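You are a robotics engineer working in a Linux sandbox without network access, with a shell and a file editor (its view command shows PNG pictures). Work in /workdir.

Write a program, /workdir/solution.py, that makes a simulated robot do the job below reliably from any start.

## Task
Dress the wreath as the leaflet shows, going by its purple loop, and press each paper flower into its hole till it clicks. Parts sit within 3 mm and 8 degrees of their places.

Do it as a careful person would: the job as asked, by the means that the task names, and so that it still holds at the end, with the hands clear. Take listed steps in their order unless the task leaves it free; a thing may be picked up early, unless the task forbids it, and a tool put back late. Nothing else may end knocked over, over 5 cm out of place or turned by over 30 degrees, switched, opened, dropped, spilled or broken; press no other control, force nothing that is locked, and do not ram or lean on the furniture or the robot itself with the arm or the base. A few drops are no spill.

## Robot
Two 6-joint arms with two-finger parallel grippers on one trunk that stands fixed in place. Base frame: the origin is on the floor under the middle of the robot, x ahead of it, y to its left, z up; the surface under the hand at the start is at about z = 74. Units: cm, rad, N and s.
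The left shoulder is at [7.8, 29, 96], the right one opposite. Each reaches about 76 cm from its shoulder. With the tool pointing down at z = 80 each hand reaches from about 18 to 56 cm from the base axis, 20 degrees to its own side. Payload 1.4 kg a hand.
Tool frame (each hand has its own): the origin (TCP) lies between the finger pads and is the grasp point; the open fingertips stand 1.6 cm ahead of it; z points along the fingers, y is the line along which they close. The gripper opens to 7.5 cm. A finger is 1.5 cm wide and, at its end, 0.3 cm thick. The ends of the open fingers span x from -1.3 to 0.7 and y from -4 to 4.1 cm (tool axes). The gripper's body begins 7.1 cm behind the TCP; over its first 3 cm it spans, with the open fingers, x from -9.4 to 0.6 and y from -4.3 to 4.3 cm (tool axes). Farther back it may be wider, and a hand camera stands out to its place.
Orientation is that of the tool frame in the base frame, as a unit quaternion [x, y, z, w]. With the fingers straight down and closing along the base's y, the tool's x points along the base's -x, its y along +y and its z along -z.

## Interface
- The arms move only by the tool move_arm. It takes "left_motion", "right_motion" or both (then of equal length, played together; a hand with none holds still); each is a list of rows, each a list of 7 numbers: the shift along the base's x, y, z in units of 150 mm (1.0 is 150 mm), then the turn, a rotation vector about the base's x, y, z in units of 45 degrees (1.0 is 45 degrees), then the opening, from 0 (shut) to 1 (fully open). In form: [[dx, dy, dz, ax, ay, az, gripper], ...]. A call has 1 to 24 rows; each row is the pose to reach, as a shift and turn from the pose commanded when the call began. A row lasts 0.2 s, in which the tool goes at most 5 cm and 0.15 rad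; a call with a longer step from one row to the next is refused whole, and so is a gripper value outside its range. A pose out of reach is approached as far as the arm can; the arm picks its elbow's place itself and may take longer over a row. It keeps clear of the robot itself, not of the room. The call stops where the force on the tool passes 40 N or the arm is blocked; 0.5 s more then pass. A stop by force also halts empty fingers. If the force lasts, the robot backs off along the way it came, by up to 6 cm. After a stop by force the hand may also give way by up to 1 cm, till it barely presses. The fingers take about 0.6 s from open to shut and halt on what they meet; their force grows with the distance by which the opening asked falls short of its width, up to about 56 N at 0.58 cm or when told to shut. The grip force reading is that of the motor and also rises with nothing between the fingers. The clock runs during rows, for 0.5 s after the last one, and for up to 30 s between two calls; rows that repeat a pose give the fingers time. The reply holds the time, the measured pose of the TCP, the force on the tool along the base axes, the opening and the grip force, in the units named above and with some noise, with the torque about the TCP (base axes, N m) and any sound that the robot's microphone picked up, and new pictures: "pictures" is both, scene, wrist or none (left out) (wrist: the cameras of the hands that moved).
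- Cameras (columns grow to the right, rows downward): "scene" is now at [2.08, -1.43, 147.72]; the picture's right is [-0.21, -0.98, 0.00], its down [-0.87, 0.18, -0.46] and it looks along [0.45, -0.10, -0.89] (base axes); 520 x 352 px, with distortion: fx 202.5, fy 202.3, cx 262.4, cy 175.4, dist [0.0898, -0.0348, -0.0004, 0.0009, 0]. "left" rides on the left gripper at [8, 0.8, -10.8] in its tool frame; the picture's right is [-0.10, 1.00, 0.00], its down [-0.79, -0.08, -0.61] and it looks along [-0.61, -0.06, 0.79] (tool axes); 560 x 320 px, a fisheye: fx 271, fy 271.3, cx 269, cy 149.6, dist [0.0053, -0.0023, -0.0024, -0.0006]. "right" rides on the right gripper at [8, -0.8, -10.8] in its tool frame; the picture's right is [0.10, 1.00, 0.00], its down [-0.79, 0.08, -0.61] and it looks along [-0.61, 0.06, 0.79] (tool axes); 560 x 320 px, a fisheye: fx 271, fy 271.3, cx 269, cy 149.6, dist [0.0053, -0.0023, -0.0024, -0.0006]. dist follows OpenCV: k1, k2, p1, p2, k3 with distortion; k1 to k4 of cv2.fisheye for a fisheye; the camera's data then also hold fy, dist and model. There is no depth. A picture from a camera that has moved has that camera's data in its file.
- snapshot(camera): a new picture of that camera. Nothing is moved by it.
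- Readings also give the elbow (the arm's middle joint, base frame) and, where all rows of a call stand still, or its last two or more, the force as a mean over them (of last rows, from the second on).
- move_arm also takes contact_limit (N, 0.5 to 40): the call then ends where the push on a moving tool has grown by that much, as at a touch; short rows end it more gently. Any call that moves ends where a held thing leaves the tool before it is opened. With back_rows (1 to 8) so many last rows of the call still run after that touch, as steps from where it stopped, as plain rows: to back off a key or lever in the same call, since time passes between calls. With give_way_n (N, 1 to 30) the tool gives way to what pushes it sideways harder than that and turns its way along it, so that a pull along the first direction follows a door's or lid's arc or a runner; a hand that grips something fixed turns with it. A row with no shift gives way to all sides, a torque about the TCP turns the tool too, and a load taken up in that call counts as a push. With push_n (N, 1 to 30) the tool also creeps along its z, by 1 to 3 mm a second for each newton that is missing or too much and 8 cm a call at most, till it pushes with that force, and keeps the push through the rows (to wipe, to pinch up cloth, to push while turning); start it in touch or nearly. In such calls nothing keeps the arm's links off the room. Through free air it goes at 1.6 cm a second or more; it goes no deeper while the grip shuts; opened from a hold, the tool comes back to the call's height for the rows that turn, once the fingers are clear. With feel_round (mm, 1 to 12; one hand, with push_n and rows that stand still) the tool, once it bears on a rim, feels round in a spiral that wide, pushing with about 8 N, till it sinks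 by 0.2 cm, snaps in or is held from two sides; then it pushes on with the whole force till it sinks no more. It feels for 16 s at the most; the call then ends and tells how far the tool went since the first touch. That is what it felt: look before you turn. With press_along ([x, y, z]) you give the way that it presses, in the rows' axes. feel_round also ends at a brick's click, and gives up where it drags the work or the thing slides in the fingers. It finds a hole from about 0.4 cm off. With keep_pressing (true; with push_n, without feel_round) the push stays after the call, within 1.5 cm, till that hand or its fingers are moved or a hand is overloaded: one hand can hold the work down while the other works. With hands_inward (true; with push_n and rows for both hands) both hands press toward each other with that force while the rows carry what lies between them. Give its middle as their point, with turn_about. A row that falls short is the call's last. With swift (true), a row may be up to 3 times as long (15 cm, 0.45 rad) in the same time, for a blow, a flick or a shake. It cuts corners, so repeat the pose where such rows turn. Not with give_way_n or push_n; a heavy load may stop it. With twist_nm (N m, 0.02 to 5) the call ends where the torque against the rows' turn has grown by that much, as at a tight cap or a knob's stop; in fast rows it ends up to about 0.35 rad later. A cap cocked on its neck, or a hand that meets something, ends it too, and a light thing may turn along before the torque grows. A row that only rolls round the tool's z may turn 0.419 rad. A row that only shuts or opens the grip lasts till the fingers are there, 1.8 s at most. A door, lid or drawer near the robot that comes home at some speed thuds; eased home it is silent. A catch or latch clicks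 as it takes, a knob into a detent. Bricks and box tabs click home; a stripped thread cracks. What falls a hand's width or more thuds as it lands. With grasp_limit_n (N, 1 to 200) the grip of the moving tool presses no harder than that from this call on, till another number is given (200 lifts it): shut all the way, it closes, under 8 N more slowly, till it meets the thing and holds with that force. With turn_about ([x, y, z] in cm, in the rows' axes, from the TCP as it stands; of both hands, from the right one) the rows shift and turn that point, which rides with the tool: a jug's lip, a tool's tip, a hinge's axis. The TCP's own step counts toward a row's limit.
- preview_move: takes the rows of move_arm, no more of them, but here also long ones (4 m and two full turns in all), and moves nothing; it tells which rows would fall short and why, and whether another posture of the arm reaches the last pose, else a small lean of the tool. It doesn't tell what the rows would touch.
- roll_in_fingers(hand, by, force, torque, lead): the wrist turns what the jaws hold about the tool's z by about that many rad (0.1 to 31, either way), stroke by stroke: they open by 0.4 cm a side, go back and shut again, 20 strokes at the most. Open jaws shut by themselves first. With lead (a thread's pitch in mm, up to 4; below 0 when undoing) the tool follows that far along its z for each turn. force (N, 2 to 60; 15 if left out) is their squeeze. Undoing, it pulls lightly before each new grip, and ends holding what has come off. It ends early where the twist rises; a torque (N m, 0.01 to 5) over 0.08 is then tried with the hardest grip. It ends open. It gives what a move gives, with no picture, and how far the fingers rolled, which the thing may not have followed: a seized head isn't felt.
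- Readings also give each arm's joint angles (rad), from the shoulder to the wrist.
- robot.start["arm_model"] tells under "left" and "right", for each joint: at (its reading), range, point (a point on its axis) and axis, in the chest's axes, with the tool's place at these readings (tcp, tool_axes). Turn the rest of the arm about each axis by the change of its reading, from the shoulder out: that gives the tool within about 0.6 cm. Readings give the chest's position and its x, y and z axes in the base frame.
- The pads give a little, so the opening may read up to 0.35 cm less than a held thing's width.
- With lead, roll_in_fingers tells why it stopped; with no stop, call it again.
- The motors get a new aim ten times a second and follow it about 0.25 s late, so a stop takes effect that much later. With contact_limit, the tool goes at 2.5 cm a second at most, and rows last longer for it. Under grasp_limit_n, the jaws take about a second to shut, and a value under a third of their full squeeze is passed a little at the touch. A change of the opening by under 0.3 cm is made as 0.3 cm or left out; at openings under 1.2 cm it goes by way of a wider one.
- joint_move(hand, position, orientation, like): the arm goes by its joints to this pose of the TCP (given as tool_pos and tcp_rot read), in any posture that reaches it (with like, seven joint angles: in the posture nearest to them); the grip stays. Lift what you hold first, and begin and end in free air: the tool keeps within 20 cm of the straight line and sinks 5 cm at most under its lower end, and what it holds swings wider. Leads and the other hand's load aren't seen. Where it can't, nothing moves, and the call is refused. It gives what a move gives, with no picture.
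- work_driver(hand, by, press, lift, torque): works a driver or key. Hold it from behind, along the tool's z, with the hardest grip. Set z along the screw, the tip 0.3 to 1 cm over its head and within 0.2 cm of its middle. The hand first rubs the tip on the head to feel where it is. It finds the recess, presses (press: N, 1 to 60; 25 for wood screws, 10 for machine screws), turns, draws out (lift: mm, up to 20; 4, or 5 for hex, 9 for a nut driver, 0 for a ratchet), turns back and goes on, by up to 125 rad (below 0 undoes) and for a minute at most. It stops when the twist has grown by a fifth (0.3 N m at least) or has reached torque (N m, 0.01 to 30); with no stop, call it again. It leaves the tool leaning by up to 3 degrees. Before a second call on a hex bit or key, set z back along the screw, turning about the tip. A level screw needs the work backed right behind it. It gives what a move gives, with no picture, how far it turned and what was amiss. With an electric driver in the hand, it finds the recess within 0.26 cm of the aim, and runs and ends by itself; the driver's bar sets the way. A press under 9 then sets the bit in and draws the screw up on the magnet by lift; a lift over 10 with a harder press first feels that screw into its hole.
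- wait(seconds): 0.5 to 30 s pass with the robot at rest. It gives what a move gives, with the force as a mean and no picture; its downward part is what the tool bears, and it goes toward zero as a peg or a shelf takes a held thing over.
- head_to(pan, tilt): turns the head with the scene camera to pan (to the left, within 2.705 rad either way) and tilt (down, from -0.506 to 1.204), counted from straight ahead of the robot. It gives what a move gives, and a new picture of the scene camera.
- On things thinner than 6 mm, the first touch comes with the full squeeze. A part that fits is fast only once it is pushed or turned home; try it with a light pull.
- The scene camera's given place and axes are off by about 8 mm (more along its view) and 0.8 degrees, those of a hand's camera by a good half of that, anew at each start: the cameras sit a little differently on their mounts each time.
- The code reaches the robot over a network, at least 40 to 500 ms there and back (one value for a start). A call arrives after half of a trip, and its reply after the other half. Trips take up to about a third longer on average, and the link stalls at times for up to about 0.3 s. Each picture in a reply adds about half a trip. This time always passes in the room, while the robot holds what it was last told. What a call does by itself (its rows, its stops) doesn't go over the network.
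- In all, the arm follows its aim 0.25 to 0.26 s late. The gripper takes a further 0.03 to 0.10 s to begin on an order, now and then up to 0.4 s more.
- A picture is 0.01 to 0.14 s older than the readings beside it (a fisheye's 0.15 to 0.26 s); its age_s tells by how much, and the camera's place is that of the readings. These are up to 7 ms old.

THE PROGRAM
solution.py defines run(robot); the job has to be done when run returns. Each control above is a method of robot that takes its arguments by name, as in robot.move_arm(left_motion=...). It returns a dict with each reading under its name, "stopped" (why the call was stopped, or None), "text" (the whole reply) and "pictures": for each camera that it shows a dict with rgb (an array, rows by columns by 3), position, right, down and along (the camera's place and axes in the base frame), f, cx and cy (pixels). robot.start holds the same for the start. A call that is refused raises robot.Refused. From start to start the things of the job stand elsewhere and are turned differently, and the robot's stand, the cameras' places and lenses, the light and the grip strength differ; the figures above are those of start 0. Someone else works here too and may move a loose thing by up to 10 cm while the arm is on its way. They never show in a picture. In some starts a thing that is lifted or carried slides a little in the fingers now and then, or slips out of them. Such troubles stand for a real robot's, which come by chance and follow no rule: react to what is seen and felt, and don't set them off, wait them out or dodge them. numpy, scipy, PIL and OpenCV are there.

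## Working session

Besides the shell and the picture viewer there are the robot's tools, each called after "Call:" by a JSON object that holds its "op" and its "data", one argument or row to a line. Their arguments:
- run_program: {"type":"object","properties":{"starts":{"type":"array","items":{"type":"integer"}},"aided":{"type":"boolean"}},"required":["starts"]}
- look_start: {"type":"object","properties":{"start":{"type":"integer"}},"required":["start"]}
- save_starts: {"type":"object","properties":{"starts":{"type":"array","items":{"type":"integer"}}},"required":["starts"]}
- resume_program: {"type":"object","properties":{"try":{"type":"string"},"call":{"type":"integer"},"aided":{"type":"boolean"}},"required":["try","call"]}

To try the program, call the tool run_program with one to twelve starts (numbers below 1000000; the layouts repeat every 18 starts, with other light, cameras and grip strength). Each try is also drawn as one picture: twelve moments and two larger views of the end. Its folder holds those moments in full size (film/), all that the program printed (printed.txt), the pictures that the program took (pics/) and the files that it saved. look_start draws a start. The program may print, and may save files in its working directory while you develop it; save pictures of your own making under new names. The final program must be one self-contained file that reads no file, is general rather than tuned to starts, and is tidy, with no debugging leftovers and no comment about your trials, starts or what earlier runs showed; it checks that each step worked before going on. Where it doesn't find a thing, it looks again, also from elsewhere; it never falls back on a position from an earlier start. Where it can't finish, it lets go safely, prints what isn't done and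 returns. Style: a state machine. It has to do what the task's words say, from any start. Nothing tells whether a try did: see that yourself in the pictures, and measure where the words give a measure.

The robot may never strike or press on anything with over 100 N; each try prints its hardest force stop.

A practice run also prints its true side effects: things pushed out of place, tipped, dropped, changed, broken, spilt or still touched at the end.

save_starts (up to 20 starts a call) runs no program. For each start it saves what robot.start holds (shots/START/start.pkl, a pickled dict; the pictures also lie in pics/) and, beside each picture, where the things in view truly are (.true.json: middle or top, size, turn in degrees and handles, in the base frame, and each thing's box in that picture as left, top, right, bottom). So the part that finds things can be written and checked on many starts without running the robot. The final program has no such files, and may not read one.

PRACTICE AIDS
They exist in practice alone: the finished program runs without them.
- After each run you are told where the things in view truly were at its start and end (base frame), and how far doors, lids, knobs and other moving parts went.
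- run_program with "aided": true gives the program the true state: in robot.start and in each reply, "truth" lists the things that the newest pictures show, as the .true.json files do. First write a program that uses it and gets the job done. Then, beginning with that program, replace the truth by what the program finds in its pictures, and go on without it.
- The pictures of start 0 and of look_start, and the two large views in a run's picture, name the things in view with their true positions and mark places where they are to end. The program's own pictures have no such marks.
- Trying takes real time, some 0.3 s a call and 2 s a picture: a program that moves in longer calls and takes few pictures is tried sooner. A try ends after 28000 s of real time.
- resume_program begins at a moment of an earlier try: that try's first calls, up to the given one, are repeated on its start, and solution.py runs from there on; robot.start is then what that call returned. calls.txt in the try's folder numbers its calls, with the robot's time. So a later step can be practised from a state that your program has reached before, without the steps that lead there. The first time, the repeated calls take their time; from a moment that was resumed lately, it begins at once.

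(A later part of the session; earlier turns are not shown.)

```bash
cd /workdir; cat src/p7_world.py src/p8_plan.py
```

```text
# ---------------------------------------------------------------- what is known of the table

@dataclass(eq=False)
class Flower:
    """A flower on the table, or in the tool's frame while it is held."""

    colour: str
    waist: np.ndarray  # the middle of its widest ring
    axis: np.ndarray = None  # from peg to bloom; None till a hand's camera has seen it
    tries: int = 0

    @property
    def kind(self):
        return KINDS[self.colour]

    @property
    def tip(self):
        return self.waist - self.kind.waist * self.axis

    def moved(self, x):
        """This flower, shifted and turned about its waist by six numbers."""
        return Flower(self.colour, self.waist + x[:3], turn(x[3:]) @ self.axis, self.tries)

    def distance(self, points):
        kind, d = self.kind, points - self.waist
        if self.axis is None:
            return norm(d) - kind.width / 2 - 0.4
        along = d @ self.axis
        out = norm(d - along[..., None] * self.axis)
        crown = kind.height - kind.waist - 1
        return np.minimum(beyond(out - kind.width / 2 + 0.8, np.maximum(-along, along - crown)) - 0.8,
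                          beyond(out - 0.6, np.abs(along + kind.waist / 2) - kind.waist / 2))


def beyond(*past):
    """Distance from a block, given how far a point lies past each of its bounds."""
    past = np.stack(past, -1)
    return norm(np.maximum(past, 0)) + np.minimum(past.max(-1), 0)


def box_distance(box, points):
    q = np.abs((points[..., :2] - box[:2]) @ rot(2, box[2])[:2, :2]) - box[3:5]
    return beyond(q[..., 0], q[..., 1], points[..., 2] - box[5])


def body_distance(points):
    """Distance from the plate that carries the arms, and from their shoulders."""
    x, y, z = points[..., 0], np.abs(points[..., 1]), points[..., 2]
    plate = beyond(x - 16.3, y - 44.2, np.maximum(z - PLATE_TOP, PLATE_BOTTOM - z))
    return np.minimum(plate, beyond(np.hypot(x - 6, y - 30) - 6, z - 102))


def resting_height(kind, tilt):
    """Height of a flower's waist over a level on which it rests at this tilt."""
    height, radius = np.vstack([[0, 0.1], kind.bloom + [0, 0.17], [kind.height, 0.7]]).T
    tilt = np.asarray(tilt)[..., None]
    return ((kind.waist - height) * np.cos(tilt) + radius * np.abs(np.sin(tilt))).max(-1)


class World:
    """Where the wreath, the flowers and the other things are."""

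    def __init__(self):
        self.ring = self.pattern = self.table = self.allowed = None
        self.boxes, self.boards, self.flowers, self.decoys = [], [], [], []
        self.seated = set()

    @property
    def holes(self):
        return hole_places(self.ring)

    def free_holes(self, colour):
        return [k for k in range(HOLES) if self.pattern[k] == colour and k not in self.seated]

    def in_hole(self, k):
        return Flower(self.pattern[k], self.holes[k] + (KINDS[self.pattern[k]].waist - PEG) * UP, UP)

    def missing(self):
        return HOLES - len(self.seated) - len(self.flowers)

    def ground(self, xy):
        """Height of the table or of the board under these points."""
        level = np.full(xy.shape[:-1], TABLE_Z)
        for board in self.boards:
            level[box_distance(np.r_[board, BOARD_HALF, 1], lifted(xy, 0)) < 0] = BOARD_TOP
        return level

    def distance(self, points):
        """Distance from the nearest thing on the table, exact up to a few cm."""
        gap = points[..., 2] - TABLE_Z
        for box in self.boxes:
            gap = np.minimum(gap, box_distance(box, points) - 1)
        low = points[..., 2] < TABLE_Z + 10
        points, least = points[low], gap[low]
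        ring = beyond(np.abs(norm(points[:, :2] - self.ring[:2]) - 11.5) - 4, points[:, 2] - RING_TOP - 0.1)
        loop = np.r_[placed(self.ring, np.array([[16.5, 0]]))[0], self.ring[2], 2, 2, RING_TOP - 0.4]
        for box in [loop] + [np.r_[board, BOARD_HALF, BOARD_TOP] for board in self.boards]:
            least = np.minimum(least, box_distance(box, points))
        for flower in self.flowers + [self.in_hole(k) for k in self.seated]:
            near = (np.abs(points[:, 0] - flower.waist[0]) < 8) & (np.abs(points[:, 1] - flower.waist[1]) < 8)
            least[near] = np.minimum(least[near], flower.distance(points[near]))
        gap[low] = np.minimum(least, ring)
        return gap

    def rests(self, kind, waist):
        """The tilts at which a flower can rest here, and the heights of its waist."""
        tilts = np.array([0, kind.lying, kind.sideways, np.pi])
        level = RING_TOP if norm((self.holes - waist)[:, :2]).min() < 1 else self.ground(waist[None, :2])[0]
        return tilts, level + resting_height(kind, tilts) - PEG * (tilts == 0) * (level > TABLE_Z)

    def oddness(self, kind, waist, axis):
        """How unlike any way of resting a flower's pose is."""
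        tilts, heights = self.rests(kind, waist)
        return min(10, np.min(((np.arccos(axis[2]) - tilts) / 0.17) ** 2 + ((waist[2] - heights) / 0.35) ** 2))

    def settle(self, flower, ray):
        """Draw a flower, as fitted along this line of sight, to the nearest pose in which it can rest."""
        tilt = np.arccos(flower.axis[2])
        rest, height = min(zip(*self.rests(flower.kind, flower.waist)), key=lambda rest: abs(rest[0] - tilt))
        if abs(rest - tilt) < 0.3:
            rise = height - flower.waist[2]
            flower.axis = direction(rest, bearing(flower.axis))
            flower.waist = flower.waist - ray * 0.6 * rise * (abs(rise) < 0.9)

    def note_furnishings(self, view):
        table, tall, self.boxes = find_furnishings(view, self.ring)
        self.table = STEP * cv2.distanceTransform(table, cv2.DIST_L2, 3)
        front = np.roll(table, -int(8 / STEP), 0) * behind_body(view, TABLE_Z, 4)
        self.allowed = (table | front) * (PLAN[..., 0] < 83) > tall

    def note_blooms(self, view):
        """Bring the loose flowers up to date. Those that the scene camera misses give way to new ones."""
        seated = [self.in_hole(k) for k in self.seated]
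        ranks = {flower: 9 if view.arm else 0.2 for flower in self.flowers}
        unseen = list(self.flowers)
        for strength, colour, place in find_blooms(view, self.allowed):
            def offset(flower):
                return norm(view.on_level(view.project(flower.waist), place[2]) - place) + 9 * (flower.colour != colour)

            if (any(offset(flower) < 2 for flower in seated) or sum(norm((decoy - place)[:2]) < 2 for decoy in self.decoys) > 1
                    or (view.arm and norm(place - view.position) > 40)):
                continue
            flower = min(unseen, key=offset, default=None)
            if flower and offset(flower) < 3:
                unseen.remove(flower)
                if offset(flower) > 1.5:
                    flower.axis = None
            else:
                flower = Flower(colour, place)
            if flower.axis is None:
                flower.waist = place
            ranks[flower] = max(ranks.get(flower, 0), strength)
        ranked = sorted(ranks, key=ranks.get, reverse=True)
        self.flowers = [flower for colour in KINDS
                        for flower in [f for f in ranked if f.colour == colour][:len(self.free_holes(colour))]]

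    def note_boards(self, view):
        dots = board_marks(view)[1]
        self.boards = [sharpen_board(dots, board) for board in self.boards]

    def note_hole(self, k, seen):
        """Turn the ring a part of the way to where a hand's camera shows one of its holes."""
        self.ring = self.ring + [0, 0, 0.3 * wrap(bearing(seen[:2] - self.ring[:2]) - bearing(self.holes[k, :2] - self.ring[:2]))]

    def stray_leaves(self, view):
        """The share of the wreath's green that shows where the wreath is not taken to be."""
        green, radius = (from_above(view, view.tints["green"], RING_TOP) > 0.7) * self.allowed, norm(PLAN - self.ring[:2])
        green = opened(green * (radius < 26), 1)
        return green[np.abs(radius - 11.7) > 5].sum() / (green.sum() + 100)


def ring_level(view):
    """The height at which the ring's top appears in a close view, by the spacing of the nearest eyelets."""
    seen = view.on_level(find_eyelets(view), RING_TOP)
    seen = seen[norm(seen - view.position) < 24]
    scales = norm(seen[:, None] - seen)[np.triu_indices(len(seen), 1)] / (2 * RING_RADIUS * np.sin(PITCH / 2))
    drops = (1 / scales[np.abs(scales - 1) < 0.07] - 1) * (view.position[2] - RING_TOP)
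    return RING_TOP - (drops.sum() + 0.07) / (len(drops) + 0.5)


def see_bloom(view, hold):
    """The held flower, moved to where the hand's camera shows its bloom."""
    p, R = view.arm.pose()
    glimpse = Glimpse(view, hold.colour, p + R @ hold.waist, reaches=[0])
    hold = hold.moved(np.r_[0, -hold.waist[1], 0, 0, 0, 0])

    def misses(x):
        flower = hold.moved(x)
        return np.r_[(glimpse.draw(p + R @ flower.waist, R @ flower.axis) - glimpse.seen).ravel(), x * [7, 50, 7, 10, 36, 10]]

    return hold.moved(least_squares(misses, np.zeros(6), max_nfev=15, ftol=1e-3).x)


def see_hold(view, hold):
    hold = see_bloom(view, hold)
    return see_peg(view, hold, clarity=0.42) or hold


def see_peg(view, hold, clarity=0.25):
    """The held flower, turned and shifted so that its peg lies where it shows. None if it does not show clearly."""
    p, R = view.arm.pose()
    seen, strength = locate_peg(view, p + R @ hold.tip, R @ hold.axis)

    def misses(x):
        flower = hold.moved(x)
        off = landmarks(view, p + R @ flower.tip, R @ flower.axis) - seen
        return np.r_[off[0] / 0.1, off[1] / 0.6, x / [0.06, 0.06, 0.06, 0.08, 0.08, 0.08]]

    return hold.moved(least_squares(misses, np.zeros(6)).x) if strength > clarity else None


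def see_contact(view, hold, hole):
    """How far beyond and beside the eyelet's middle the held flower's tip appears, and whether the ring hides it."""
    p, R = view.arm.pose()
    tip, axis = p + R @ hold.tip, R @ hold.axis
    middle, _ = locate_eyelet(view, hole, tip, axis, 0.9)
    ahead, aside, _ = (view.on_level(view.project(tip), hole[2]) - middle) @ rot(2, bearing(hole - view.position))
    hidden = sample(leafiness(view), view.project(tip + np.outer([0.05, 0.1, 0.15], axis))).mean() > 0.5
    return ahead, aside, hidden and ahead < -0.55 and abs(aside) < 0.35


# ---------------------------------------------------------------- planning

# The hand as balls. A finger's rows are x, z and radius; the palm's are x, y, z and radius.
FINGER = np.array([[0.5, 1.4, 0.2], [-0.3, 1.4, 0.2], [0.45, 0.7, 0.28], [-0.8, 0.7, 0.28], [0.45, 0, 0.35], [-1.3, 0, 0.35],
                   [-2, -0.75, 0.45], [0.3, -1.5, 0.55], [-1.2, -1.5, 0.55], [-2.7, -1.5, 0.55], [-3.4, -2.35, 0.65],
                   [0.1, -3.2, 0.75], [-2.1, -3.2, 0.75], [-4.1, -3.2, 0.75], [-5.15, -4.35, 0.8], [0, -5.5, 0.9],
                   [-3, -5.5, 0.9], [-6.2, -5.5, 0.9]])
PALM = np.array([[x, y, -8.5, 1.8] for x in (-0.8, -4.4, -7.8) for y in (-3, 3)] + [[-4.4, 0, -16.6, 4], [3.5, 0, -12, 1.3]])

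# Costs have no unit: a comfortable pose costs about 1.
HOPELESS = 16
DETOUR = 6  # laying a flower down to take it anew
SLANTS = np.radians(np.arange(20, 57, 6))  # angles between the fingers and a flower's axis at which its peg shows
HOVER = 5.5
PRESS_FORCES = (21, 26, 31)

Grasp = namedtuple("Grasp", "p R opening cost numbers")


def balls(arm, a, p, R, opening):
    """Centres and radii of balls that fill the hand and the wrist."""
    parts = np.vstack([np.c_[FINGER[:, 0], side * FINGER[:, 2], FINGER[:, 1:]] for side in (1, -1)]
                      + [PALM, [8.7, 0.8 * arm.sense, -11.7, 2.3]])
    sides = np.r_[np.repeat([1, -1], len(FINGER)), np.zeros(len(PALM) + 1)]
    local = parts[:, :3] + np.asarray(opening)[..., None, None] / 2 * np.outer(sides, [0, 1, 0])
    pitch_joint, wrist = np.moveaxis(arm.chain.joints(a)[..., 1:, :], -2, 0)
    motor = wrist - 5.5 * (rot(2, a[..., 0]) @ rot(1, a[..., 1:4].sum(-1)))[..., 0]
    centres = np.concatenate([p[..., None, :] + local @ np.swapaxes(R, -1, -2), np.stack([motor, pitch_joint], -2)], -2)
    return centres, np.r_[parts[:, 3], 3.2, 4]


def pinch(gap, scale=0.35):
    """The cost of passing this close."""
    return np.exp(-np.maximum(gap, 0) / scale) + 2 * np.maximum(-gap, 0) / scale


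def joint_cost(arm, a):
    room = np.minimum(a - arm.chain.limits[:, 0], arm.chain.limits[:, 1] - a) / [0.15, 0.15, 0.4, 0.15, 0.15, 0.15]
    return 3 * (np.clip(1 - room, 0, 1) ** 2).sum(-1) + HOPELESS * (room.min(-1) < 0.05) + np.maximum(-room, 0).sum(-1)


def body_cost(arm, a, opening, margin=0.0):
    """The robot keeps clear of itself by its own readings, so these count here."""
    centres, radii = balls(arm, a, *arm.chain.forward(a), opening)
    return 4 * pinch((body_distance(centres) - radii).min(-1) - margin - 0.5, 0.5)


def pose_cost(world, arm, p, R, opening, margin=0.0):
    """How hard these poses are to reach, and how close to other things they bring the hand."""
    a = arm.solve(p, R)
    cost = joint_cost(arm, a) + 2 * norm(arm.pose(a)[0] - p)
    for failed in arm.failures:
        cost += 4 * np.exp(-norm(a - failed) ** 2 / 0.1)
    near = cost < 2 * HOPELESS
    a, opening = a[near], np.broadcast_to(opening, cost.shape)[near]
    centres, radii = balls(arm, a, p[near], R[near], opening)
    cost[near] += 0.6 * pinch(world.distance(centres) - radii - margin).sum(-1) + body_cost(arm, a, opening, margin)
    return np.where(near, cost, cost + HOPELESS)


def sight_cost(world, target, eye, reaches, width):
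    """What stands between a camera and what it is to see."""
    points = target[..., None, :] + np.array(reaches)[:, None] * unit(eye - target)[..., None, :]
    return pinch(np.minimum(world.distance(points), body_distance(points)) - width).max(-1)


def plan_route(world, arm, goal, hold):
    """Angles on the way to a goal: straight through joint space, bowed where that would come too close."""
    def path(bow, t):
        return arm.angles + t[:, None] * (goal - arm.angles) + (4 * t * (1 - t))[:, None] * bow[..., None, :]

    def cost(bow):
        a = path(bow, np.linspace(0.04, 0.96, 14))
        p, R = arm.pose(a)
        centres, radii = balls(arm, a, p, R, arm.opening)
        gaps = (np.min([centres[..., 2] - TABLE_Z - 6] + [box_distance(box, centres) - 2 for box in world.boxes], 0) - radii).min(-1)
        total = joint_cost(arm, a) + body_cost(arm, a, arm.opening, 1.0)
        if hold:
            tip = p + R @ hold.tip
            gaps = np.minimum(gaps, tip[..., 2] - TABLE_Z - 6)
            total += 0.3 * pinch(on_plan(world.table, tip[..., :2]) - 3, 2) + 0.1 * np.maximum(tip[..., 2] - TABLE_Z - 10, 0)
        return (total + 4 * pinch(gaps, 0.6)).mean(-1) + 2 * norm(bow)

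    bow = np.zeros((1, 6))
    if cost(bow)[0] > 0.3:
        bow = np.vstack([bow, search(cost, [-0.3, -0.6, -0.6, -0.6, -0.5, -0.5], [0.3, 0.3, 0.6, 0.6, 0.5, 0.5], 300)[0]])
    bow = bow[cost(bow).argmin()]
    return path(bow, np.array([0.15, 0.35, 0.6, 0.85]) if bow.any() else np.zeros(0))


VIEW_BOUNDS = np.array([[-0.7, -0.9, -2, -0.35, -0.35, 14], [1.3, 0.9, 2, 0.35, -0.05, 40]])


def viewing(arm, target, x):
    """Tool poses and lines of sight for rows of pitch, swing, roll, the target's place in the picture and its range."""
    R = rot(2, bearing(target - arm.chain.base)) @ rot(1, np.pi - x[..., 0]) @ rot(0, x[..., 1]) @ rot(2, x[..., 2])
    place, axes = arm.camera_mount()
    ray = apply(R @ axes, unit(lifted(x[..., 3:5], 1)))
    return target - x[..., 5:] * ray - R @ place, R, ray


def view_cost(world, arm, p, R):
    return pose_cost(world, arm, p, R, arm.FULL_OPENING, 1.5) + pinch((p + 1.6 * R[..., 2])[..., 2] - TABLE_Z - 8)


def plan_view(world, arm, target, distance, other_ray=None):
    """Angles for a look at a place: from above, or across an earlier line of sight."""
    def cost(x):
        p, R, ray = viewing(arm, target, x)
        aim = 3 * (1 + ray[:, 2]) if other_ray is None else 6 * (ray @ other_ray - 0.65) ** 2 + 6 * (ray[:, 2] + 0.75) ** 2
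        return (view_cost(world, arm, p, R) + aim + ((x[:, 5] - distance) / 10) ** 2
                + sight_cost(world, target, target - ray, [5, 7, 10], 1.5) + 0.15 * norm(arm.solve(p, R) - arm.angles))

    return arm.solve(*viewing(arm, target, search(cost, *VIEW_BOUNDS)[0])[:2])


def plan_calibration(world, arm, count=7):
    """Angles for looks at the whole ring, as unlike each other as can be."""
    low, high = VIEW_BOUNDS * [0.8, 0.7, 0.8, 0.4, 1, 0] + [[0, 0, 0, 0, 0.08, 23], [0, 0, 0, 0, -0.15, 36]]
    p, R, ray = viewing(arm, lifted(world.ring[:2], RING_TOP), RANDOM.uniform(low, high, (4000, 6)))
    a = arm.solve(p, R)[(view_cost(world, arm, p, R) < 0.4) & (ray[:, 2] < -0.6) & (p[:, 2] > TABLE_Z + 11)]
    chosen = [a[norm(a - a.mean(0)).argmin()]]
    while len(chosen) < count:
        chosen.append(a[norm((a[:, None] - np.array(chosen)) * [2, 2, 2, 1, 1, 0.7]).min(1).argmax()])
    return sorted(chosen, key=lambda angles: angles[5])


def holding(hold, heading, tilt=0.0):
    """Tool axes that tilt the held flower toward a heading, about the closing line."""
    side = unit([0, 1, 0] - hold.axis[1] * hold.axis)
    return rot(2, heading) @ rot(1, tilt) @ np.array([np.cross(side, hold.axis), side, hold.axis])


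def plan_insertion(world, arm, hold, k):
    """The cost and the heading of the best way to set this flower into a hole."""
    headings = np.radians(np.arange(0, 360, 4))
    hole, R = world.holes[k], holding(hold, headings)
    p, opening = hole - PEG * UP - R @ hold.tip, hold.kind.width + 0.8
    above = arm.solve(p + (HOVER + PEG) * UP, R)
    home = arm.solve(p, R)
    sight = arm.camera_mount()[0] - hold.tip
    cost = (pose_cost(world, arm, p, R, opening) + body_cost(arm, arm.pressing(home, hold.tip, PRESS_FORCES[1]), opening)
            + 0.5 * joint_cost(arm, above) + 0.2 * (above[:, 4] ** 2 + above[:, 5] ** 2) + 10 * np.maximum(1 - home[:, 2], 0) ** 2
            + 1.2 * sight_cost(world, hole, hole + R @ sight, [3, 4, 5, 6.5], 0.7)
            + 0.5 * ((np.arccos(unit(sight) @ hold.axis) - 0.98) / 0.1) ** 2 + (hold.axis[1] / 0.3) ** 2)
    return cost.min(), headings[cost.argmin()]


def insertion_costs(world, arm, k, slants=SLANTS):
    """What filling this hole would cost, for each slant of the flower in the fingers."""
    holds = (Flower(world.pattern[k], np.array([0, 0, 0.7]), direction(np.pi - slant, np.pi)) for slant in slants)
    return np.array([plan_insertion(world, arm, hold, k)[0] for hold in holds])


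def plan_order(world, arms):
    """The order of the holes: the easiest in which the finished wreath could be taken apart, reversed."""
    def cost(k):
        trial.seated = set(range(HOLES)) - {k, *order}
        return min(insertion_costs(trial, arm, k, SLANTS[2:5]).min() for arm in arms)

    trial, order = copy.copy(world), []
    trial.flowers = []
    while len(order) < HOLES:
        order.insert(0, min(set(range(HOLES)) - set(order), key=cost))
    return order


def slant_of(axis):
    """The angle from the fingers to a held flower's peg, positive toward the camera."""
    return np.arctan2(-axis[..., 0], -axis[..., 2])


def detour_cost(outlook, kind, slant):
    """The cost of going on by way of the table: from most grips a flower can be laid on its peg, else on its side."""
    def laying(tilt):
        return np.minimum(np.abs(slant - tilt - 0.1), np.abs(slant + tilt - 0.1)) ** 2 / 0.3

    best = min(costs.min() for costs in outlook.values())
    return best + DETOUR + np.minimum(laying(kind.lying + 0.2), DETOUR / 2 + laying(kind.sideways))


def withdrawn(p, R):
    """Where the hand waits before it goes down to a pose."""
    return p + 6.3 * unit(UP - R[..., 2])


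def plan_grasp(world, arm, flower, outlook, near=None):
    """The best grasp, with what follows it. Its numbers are heading, lean, side tilt, opening, offset and depth."""
    def pose(x):
        R = rot(2, x[..., 0]) @ rot(0, x[..., 2]) @ rot(1, np.pi - x[..., 1])
        return flower.waist - apply(R[..., 1:], x[..., 4:]) + 0.15 * R[..., 0], R

    def cost(x):
        p, R = pose(x)
        axis = flower.axis @ R
        slant, above = slant_of(axis), arm.solve(withdrawn(p, R), R)
        rest = np.minimum(np.interp(slant, SLANTS, outlook[arm], 99, 99) + 99 * (np.abs(axis[:, 1]) > 0.4),
                          detour_cost(outlook, flower.kind, slant))
        return (pose_cost(world, arm, p, R, x[:, 3]) + 0.5 * (joint_cost(arm, above) + body_cost(arm, above, x[:, 3])) + rest
                + 6 * axis[:, 1] ** 2 + 20 * axis[:, 1] ** 4 + 2 * x[:, 2] ** 2 + 2 * x[:, 4] ** 2 + 3 * (x[:, 5] - 0.45) ** 2
                + 3 * pinch((x[:, 3] - flower.kind.width) / 2, 0.4))

    radial = bearing(flower.waist - arm.chain.base)
    low = np.array([radial - 2.5, -0.75, -0.7, flower.kind.width + 0.5, -0.6, 0.2])
    high = np.array([radial + 2.5, 1.05, 0.7, arm.FULL_OPENING, 0.6, 1.3])
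    if near:
        reach = np.array([0.25, 0.15, 0.15, 2, 1, 1])
        low, high = np.maximum(low, near.numbers - reach), np.minimum(high, near.numbers + reach)
    x, value = search(cost, low, high, 600 if near else 9000)
    return Grasp(*pose(x), x[3], value, x)


def plan_lay_down(world, arm, hold, outlook):
    """The cost and the pose of laying the held flower where it can be taken in a better grip."""
    kind = hold.kind

    def pose(x):
        R = holding(hold, x[..., 2], x[..., 3])
        level = world.ground(x[..., :2])
        waist = lifted(x[..., :2], level + resting_height(kind, x[..., 3]))
        p = waist - R @ hold.waist
        lowest = p[..., 2] + 1.6 * R[..., 2, 2] - 0.7 * np.abs(R[..., 2, 0]) - 3 * np.abs(R[..., 2, 1])
        return p + np.maximum(level + 0.3 - lowest, 0.1)[..., None] * UP, R, level

    def cost(x):
        p, R, level = pose(x)
        on_peg = np.abs(x[:, 3]) < 1.45
        tilt = np.where(on_peg, kind.lying, kind.sideways)
        waist = lifted(x[:, :2], level + resting_height(kind, tilt))
        around = lifted(x[:, None, :2] + circle([0.1, 3.6], 8), level[:, None] + 1.5)
        uneven = np.abs(world.distance(around) - 1.5).sum(1) + pinch(on_plan(world.table, x[:, :2]) - 5, 1.5) * 3
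        slant = np.where(on_peg, x[:, 4], kind.sideways - 0.3)
        again = stance(x[:, 2] + np.pi * (x[:, 3] < 0), slant - tilt)
        rest = np.min([pose_cost(world, taker, waist - 0.8 * again[..., 2], again, kind.width + 2)
                       + np.where(on_peg, np.interp(slant, SLANTS, costs), DETOUR + costs.min())
                       for taker, costs in outlook.items()], 0)
        return (pose_cost(world, arm, p, R, kind.width + 1.2) + 0.5 * joint_cost(arm, arm.solve(p + 6 * UP, R)) + rest + uneven
                + ((np.abs(x[:, 3]) - tilt) / 0.2) ** 2 + 0.015 * norm(p - arm.pose()[0]))

    x0, y0 = arm.chain.base[:2]
    slant, found = slant_of(hold.axis), []
    for sign in (1, -1):
        tilts = np.clip(np.sort(sign * (slant - np.array([-0.7, 0.9]))), 0.6, 2.2)
        if np.ptp(tilts) > 0.05:
            tilts = np.sort(sign * tilts)
            found.append(search(cost, [20, y0 - 55, -np.pi, tilts[0], SLANTS[0]], [x0 + 58, y0 + 55, np.pi, tilts[1], SLANTS[-1]], 12000))
    x, value = min(found, key=lambda result: result[1])
    return value, *pose(x)[:2]
```

```bash
cd /workdir; cat src/p9_job.py
```

```text
# ---------------------------------------------------------------- the job

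class Job:
    """A state machine. Each state is a method that returns the next one, or None at the end."""

    HEAD_POSES = ((0, 1.05), (0, 0.8), (0.3, 0.95), (-0.3, 0.95))
    PARKED = np.array([1.25, -0.1, 1.5, 1.5, 0, 0])
    GRIP_FORCE = 20
    MOST_TRIES = 12
    MOST_SWEEPS = 8

    def __init__(self, robot):
        self.link, self.world = Link(robot), World()
        self.arms = list(self.link.arms.values())
        self.scene_shift = np.zeros(3)
        self.sweeps = self.setbacks = 0
        self.flower = self.hold = None
        self.glimpses = []
        self.order = self.outlook = self.grasp = self.hole = self.heading = self.mouth = self.clicks = None

    # Steps that the states share.

    def travel(self, arm, goal, rest=2):
        arm.go(goal, plan_route(self.world, arm, goal, self.hold if arm is self.arm else None), rest)
        arm.resume()
        return np.abs(arm.angles - goal).max() < 0.1

    def park(self, arm):
        goal = self.PARKED * [arm.sense, 1, 1, 1, 1, 1]
        for _ in range(3):
            if np.abs(arm.angles - goal).max() < 0.1 or self.travel(arm, goal, rest=0):
                return
            self.rise(arm, 6)

    def rise(self, arm, by):
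        """Straight up, or else up and toward the middle of the arm's range."""
        p, _ = arm.pose()
        out = (p - arm.chain.base) * [1, 1, 0]
        aside = unit(out) * np.sign(40 - norm(out))
        return any(arm.line(p + by * (UP + share * aside), step=1.5, rest=2) for share in (0, 0.5))

    def scene(self):
        view = View(self.link.call("snapshot", camera="scene")["pictures"]["scene"])
        view.position += self.scene_shift
        return view

    def look_at(self, target, distance, other_ray=None):
        self.arm.grip = 1.0
        self.travel(self.arm, plan_view(self.world, self.arm, target, distance, other_ray))
        return self.arm.look()

    def update_ring(self, view):
        ring = find_ring(view, self.world.ring)
        if ring is not None:
            if abs(wrap(ring[2] - self.world.ring[2])) < 0.12:
                ring[2] = self.world.ring[2]  # the hands' cameras know it better
            self.world.ring = ring

    def calibrate(self, arm):
        """Find the arm's errors from looks at the ring. Gives the ring's pose, or None."""
        views = []
        for angles in plan_calibration(self.world, arm):
            self.travel(arm, angles, rest=4)
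            views.append(arm.look())
        self.park(arm)
        sights = [(view, *found) for view in views if (found := number_eyelets(view, self.world.ring[2]))]
        if len(sights) < 5:
            return None
        ring, misfit = fit_arm(arm, sights, find_fingertips(views))
        return ring if misfit < 1.8 else None

    def holds(self):
        """Whether the fingers have a bloom between them."""
        return self.arm.opening > self.hold.kind.width - 1.5

    def over(self, point):
        """The tool's pose that holds the flower upright with its tip at a point."""
        R = holding(self.hold, self.heading)
        return point - R @ self.hold.tip, R

    def let_go(self):
        self.hold = None
        self.arm.set_grip(self.arm.opening + 1.1, rest=2)
        self.rise(self.arm, 7)
        return self.survey

    # The states.

    def prepare(self):
        """Find the wreath, read the leaflet and calibrate the arms."""
        world = self.world
        for arm in self.arms:
            arm.resume()
            self.park(arm)
        for pan, tilt in self.HEAD_POSES:
            view = View(self.link.call("head_to", pan=pan, tilt=tilt)["pictures"]["scene"])
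            world.ring = find_ring(view)
            world.pattern = None if world.ring is None else read_leaflet(view, world.ring)
            if world.pattern:
                break
        else:
            print("Could not find the wreath and read the leaflet.")
            return None
        self.link.call("head_to", pan=self.HEAD_POSES[0][0], tilt=self.HEAD_POSES[0][1])
        world.note_furnishings(self.scene())
        shifts = []
        for arm in self.arms:
            for _ in range(3):
                ring = self.calibrate(arm)
                self.update_ring(self.scene())
                if ring is not None:
                    shifts.append(ring[:2] - world.ring[:2])
                    world.ring[2] = ring[2]
                    break
            else:
                print(f"Could not calibrate the {arm.side} arm.")
                return None
        shifts = [shift for shift in shifts if norm(shift) < 3.5]
        self.scene_shift[:2] = np.mean(shifts, 0) if shifts else 0
        view = self.scene()
        self.update_ring(view)
        world.note_furnishings(view)
        self.order = plan_order(world, self.arms)
        return self.survey

    def survey(self):
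        """With the arms out of the way, see where everything is and choose the next flower."""
        world = self.world
        self.hold, self.glimpses = None, []
        for arm in self.arms:
            self.park(arm)
        view = self.scene()
        self.update_ring(view)
        world.boards = find_boards(view, world.table > 0, world.boards)
        world.note_blooms(view)
        free = [k for k in self.order if k not in world.seated]
        choices = [(k, flower, arm) for k in free for flower in world.flowers for arm in self.arms
                   if flower.colour == world.pattern[k] and flower.tries < self.MOST_TRIES]
        if world.missing() and self.sweeps < (1 if choices and choices[0][0] == free[0] else 3 if choices else self.MOST_SWEEPS):
            return self.sweep
        if not choices:
            return None

        def delay(choice):
            k, flower, arm = choice
            to_flower, to_hole = norm((np.array([flower.waist, world.holes[k]]) - arm.chain.base)[:, :2])
            return (50 * free.index(k) + 2 * flower.tries ** 2 - 15 * (flower is self.flower)
                    + max(to_flower, 45) + 0.1 * to_flower + 0.5 * max(to_hole, 40))

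        self.hole, self.flower, self.arm = min(choices, key=delay)
        return self.inspect if self.flower.axis is None else self.plan

    def sweep(self):
        """Look for the flowers that the head cannot see, beginning at the table's front edge."""
        world = self.world
        self.sweeps += 1
        for x, y in ((20, 8), (20, 34), (world.ring[0], 0), (world.ring[0], 30), (world.ring[0] + 16, 25)):
            for self.arm in self.arms:
                if world.missing():
                    world.note_blooms(self.look_at(np.array([x, world.ring[1] + self.arm.sense * y, RING_TOP]), 25))
                    self.park(self.arm)
        return self.survey

    def inspect(self):
        """Find the flower's pose from two close looks."""
        world, flower = self.world, self.flower
        flower.tries += 0.25
        self.glimpses = []
        for _ in range(2):
            view = self.look_at(flower.waist, 17, self.glimpses[0].ray if self.glimpses else None)
            if not self.glimpses:
                world.note_blooms(view)
                world.note_boards(view)
            self.glimpses.append(Glimpse(view, flower.colour, flower.waist, doubt=0.2))
            if not self.glimpses[-1].good:
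                break
        if self.locate():
            return self.plan
        world.decoys.append(flower.waist)
        world.flowers = [other for other in world.flowers if other is not flower]
        return self.survey

    def locate(self):
        """Fit the flower to the glimpses, true to the last one. False if they show no such flower."""
        flower = self.flower
        if not all(glimpse.good for glimpse in self.glimpses):
            return False
        waist, axis, slip, likeness = fit_flower(self.glimpses, flower.waist, functools.partial(self.world.oddness, flower.kind))
        if (likeness < 0.7 or norm(slip) > 1.2 or not TABLE_Z < waist[2] < TABLE_Z + 9
                or any(norm(self.world.in_hole(k).waist - waist) < 2.5 for k in self.world.seated)):
            return False
        flower.waist, flower.axis = waist + slip, axis
        self.world.settle(flower, self.glimpses[-1].ray)
        return True

    def plan(self):
        """Choose the arm and the grasp."""
        world, flower = self.world, self.flower
        self.outlook = {arm: insertion_costs(world, arm, self.hole) for arm in self.arms}
        grasps = {arm: plan_grasp(world, arm, flower, self.outlook) for arm in self.arms}
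        arm = min(grasps, key=lambda arm: grasps[arm].cost - 2.5 * (arm is self.arm and bool(self.glimpses)))
        self.grasp = grasps[arm]
        if self.grasp.cost > HOPELESS + 4 * flower.tries:
            flower.tries += 1
            self.flower = None
            return self.survey
        if arm is self.arm and self.glimpses:
            return self.take
        self.park(self.arm)
        self.arm = arm
        return self.inspect if flower.tries < self.MOST_TRIES else self.survey

    def take(self):
        """Look once more from just above the flower, grip it and lift it."""
        world, arm, flower, grasp = self.world, self.arm, self.flower, self.grasp
        arm.grip = min(1.0, grasp.opening / arm.FULL_OPENING)
        arrived = self.travel(arm, arm.solve(withdrawn(grasp.p, grasp.R), grasp.R))
        view, before = arm.look(), flower.waist
        self.glimpses.append(Glimpse(view, flower.colour, before))
        if not self.locate() or norm(flower.waist - before) > 2:
            flower.axis = None
            flower.tries += 0.5
            return self.survey
        world.note_boards(view)
        grasp = plan_grasp(world, arm, flower, self.outlook, near=grasp)
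        arm.grip = min(1.0, grasp.opening / arm.FULL_OPENING)
        if arrived and self.descend(grasp):
            p, R = arm.pose()
            self.hold = Flower(flower.colour, (flower.waist - p) @ R * [1, 0, 1], flower.axis @ R, flower.tries)
            arm.set_grip(0, rest=6, grasp_limit_n=self.GRIP_FORCE)
            if self.holds():
                world.flowers.remove(flower)
                self.setbacks = 0
                self.withdraw()
                return self.carry
            arm.set_grip(grasp.opening)
        arm.failures.append(arm.solve(grasp.p, grasp.R))
        self.hold = flower.axis = None
        flower.tries += 1
        self.withdraw()
        return self.survey

    def descend(self, grasp):
        """Bring the open fingers round the flower. Where a look shows them off it, come in anew."""
        arm, flower, aim = self.arm, self.flower, grasp.p
        wanted = (flower.waist - grasp.p) @ grasp.R
        for tolerance in (0.4, 0.5, 0.75):
            if not (arm.line(withdrawn(aim, grasp.R), grasp.R) and arm.line(aim, grasp.R, step=0.7, rest=2)):
                return False
            self.glimpses[3:] = [Glimpse(arm.look(), flower.colour, flower.waist)]
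            if not self.locate():
                return False
            p, R = arm.pose()
            miss = flower.waist - R @ wanted - p
            if norm(miss) < tolerance:
                return True
            aim = aim + 0.9 * miss
            if norm(aim - grasp.p) > 2:
                return False
        return False

    def withdraw(self):
        """Leave a flower's place the way the hand came, if it is down there."""
        p, R = self.arm.pose()
        if p[2] < withdrawn(self.grasp.p, R)[2] - 2:
            return self.arm.line(withdrawn(p, R) + UP, step=1.5, rest=2) or self.rise(self.arm, 7)

    def carry(self):
        """See how the flower sits in the fingers, and decide where it goes."""
        if not self.holds():
            return self.let_go()
        self.hold = see_hold(self.arm.look(), self.hold)
        cost, self.heading = plan_insertion(self.world, self.arm, self.hold, self.hole)
        if cost < detour_cost(self.outlook, self.hold.kind, slant_of(self.hold.axis)) + 1.5 and self.setbacks < 3:
            return self.approach
        return self.lay_down

    def approach(self):
        """Bring the flower over its hole, and check that neither it nor the wreath has moved."""
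        arm, before = self.arm, self.hold
        goal = arm.solve(*self.over(self.world.holes[self.hole] + HOVER * UP))
        if not self.travel(arm, goal):
            arm.failures.append(goal)
            self.setbacks += 1
            return self.carry
        view = arm.look()
        if not self.holds():
            return self.let_go()
        self.hold = see_hold(view, before)
        if self.world.stray_leaves(self.scene()) > 0.05:
            return self.find_wreath
        if self.hold.axis @ before.axis < np.cos(0.15) or norm(self.hold.waist - before.waist) > 1:
            self.setbacks += 0.5
            return self.carry
        return self.thread

    def find_wreath(self):
        """The wreath has been moved: stand aside, and let the head find it."""
        arm, world = self.arm, self.world
        self.setbacks += 1
        aside = lifted(world.ring[:2] + [-4, 34 * arm.sense], TABLE_Z + 13)
        self.travel(arm, arm.solve(aside, stance(bearing(aside - arm.chain.base), 0.3)), rest=0)
        self.update_ring(self.scene())
        return self.carry

    def thread(self):
        """Set the peg into its hole. Where it meets the ring beside the hole, that tells the ring's true level."""
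        world, arm, planned = self.world, self.arm, self.hold
        self.clicks, self.mouth, level, doubts = self.link.clicks, world.holes[self.hole], None, 0
        for _ in range(7):
            swing = arm.jacobian(self.hold.tip)[:, 1]
            if doubts > 2 or not arm.line(*self.over(self.mouth + 1.1 * swing / swing[2]), step=1.3, rest=2):
                break
            view, before = arm.look(), self.hold
            if not self.holds():
                return self.let_go()
            seen = see_peg(view, before)
            self.hold = seen or see_bloom(view, before)
            expected = view.on_level(view.project(self.mouth), RING_TOP)
            hole, clarity = locate_eyelet(view, expected, self.tip(), arm.pose()[1] @ self.hold.axis, 1.8)
            if clarity < 0.44 or self.hold.axis @ planned.axis < np.cos(0.3) or norm(hole - world.holes[self.hole]) > 2.5:
                break
            if level is None:
                world.note_hole(self.hole, hole)
                level = ring_level(view) - 0.1
            self.mouth = view.on_level(view.project(hole), level)
            if seen is None or seen.axis @ before.axis < np.cos(0.08):
                doubts += 1
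                continue
            self.stroke(self.mouth - 0.1 * UP)
            ahead, aside, hidden = see_contact(arm.look(), seen, self.mouth)
            ray = unit(self.mouth - view.position)
            farther = (ahead + (self.mouth - self.tip())[:2] @ unit(ray[:2])) / norm(ray[:2])
            for depth in (0.6, 1.2):
                if not hidden and -1.1 < ahead < 0.35 and abs(aside) < 0.35:
                    self.sink(depth)
                    ahead, aside, hidden = see_contact(arm.look(), seen, self.mouth)
            if hidden:
                self.sink(self.tip()[2] + PEG - level)
                return self.press
            self.dip_to(level + 1.0)
            level -= np.clip(farther, -0.6, 0.6) * ray[2]
        arm.failures.append(arm.solve(*self.over(self.mouth - PEG * UP)))
        return self.reconsider()

    def reconsider(self):
        self.setbacks += 1
        self.hold.tries += 0.25
        self.rise(self.arm, HOVER)
        return self.carry

    def tip(self):
        p, R = self.arm.pose()
        return p + R @ self.hold.tip

    def dip_to(self, z, beyond=0.0, rest=0):
        self.arm.dip((z - self.tip()[2]) / self.arm.jacobian(self.hold.tip)[2, 1] + beyond, rest)

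    def sink(self, by):
        self.arm.line(self.arm.pose()[0] - by * UP, step=0.4, rest=2)

    def stroke(self, aim):
        """Aim with the wrist, then come down by the shoulder alone, so that the other joints keep their aim."""
        arm = self.arm
        for _ in range(2):
            change = np.linalg.solve(arm.jacobian(self.hold.tip)[:, [1, 3, 4]], aim - self.tip())
            arm.land(np.r_[0, 0, 0, change[1:], 0], 0.0025)
        self.dip_to(aim[2], beyond=0.02, rest=3)

    def threaded(self):
        """Whether the held flower stands upright with its peg well inside the hole."""
        self.hold = see_bloom(self.arm.look(), self.hold)
        off = self.tip() - self.mouth
        return self.holds() and norm(off[:2]) < 0.8 and off[2] < -0.3 and (self.arm.pose()[1] @ self.hold.axis)[2] > np.cos(0.25)

    def fingertip_height(self):
        """How far over the ring the fingertips will be when the flower is home."""
        corners = np.stack(grid([-0.5, 0.7], [-self.arm.opening / 2, self.arm.opening / 2], [1.6]), -1)
        return ((corners - self.hold.tip) @ self.hold.axis).min() - PEG

    def regrip(self):
        """Let the threaded flower stand straight, and take it high enough for the fingertips to clear the ring."""
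        arm, hold = self.arm, self.hold
        p, R = arm.pose()
        waist, rise = p + R @ hold.waist, min(0.8, 0.8 - self.fingertip_height())
        arm.set_grip(arm.opening + 1.1, rest=4)
        if rise > 0.2:
            arm.line(p + rise * UP, R, step=0.4, rest=2)
        arm.set_grip(0, rest=6, grasp_limit_n=self.GRIP_FORCE)
        p, R = arm.pose()
        self.hold = Flower(hold.colour, (waist - p) @ R, UP @ R, hold.tries)

    def press(self):
        """Press till it clicks, in a new grip if the first does not do it."""
        world, arm = self.world, self.arm
        for attempt in range(3):
            if self.link.clicks == self.clicks and not self.threaded():
                return self.reconsider()
            if attempt or self.fingertip_height() < 0.15:
                self.regrip()
            for force in PRESS_FORCES:
                if self.link.clicks == self.clicks and self.holds():
                    arm.press(self.hold.tip, [0.6 * force, 0.85 * force] + [force] * 4 + [0.5 * force, 6])
            arm.press(self.hold.tip, [0], rest=1)
            if self.link.clicks > self.clicks:
                world.seated.add(self.hole)
                return self.let_go()
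        self.flower = world.in_hole(self.hole)
        self.flower.tries = self.hold.tries + 1
        world.flowers.append(self.flower)
        return self.let_go()

    def lay_down(self):
        """Lay the flower where an arm can take it in a better grip."""
        world, arm, hold = self.world, self.arm, self.hold
        for _ in range(3):
            _, p, R = plan_lay_down(world, arm, hold, self.outlook)
            if self.travel(arm, arm.solve(p + 6.5 * UP, R), rest=1) and (not self.holds() or arm.line(p, R, step=0.8, rest=2)):
                break
            arm.failures.append(arm.solve(p, R))
        if self.holds():
            self.flower = Flower(hold.colour, p + R @ hold.waist, R @ hold.axis, hold.tries + 0.25)
            world.settle(self.flower, -UP)
            world.flowers.append(self.flower)
        return self.let_go()

    def finish(self):
        """Leave the hands empty and clear, and say what is not done."""
        if self.hold:
            self.lay_down()
        for arm in self.arms:
            self.park(arm)
        left = [k + 1 for k in range(HOLES) if k not in self.world.seated]
        print(f"Not done: holes {left}, counted clockwise from the loop." if left else "Every flower has clicked into its hole.")


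def run(robot):
    job = Job(robot)
    state = job.prepare
    for _ in range(600):
        state = state()
        if state is None:
            break
    job.finish()
```

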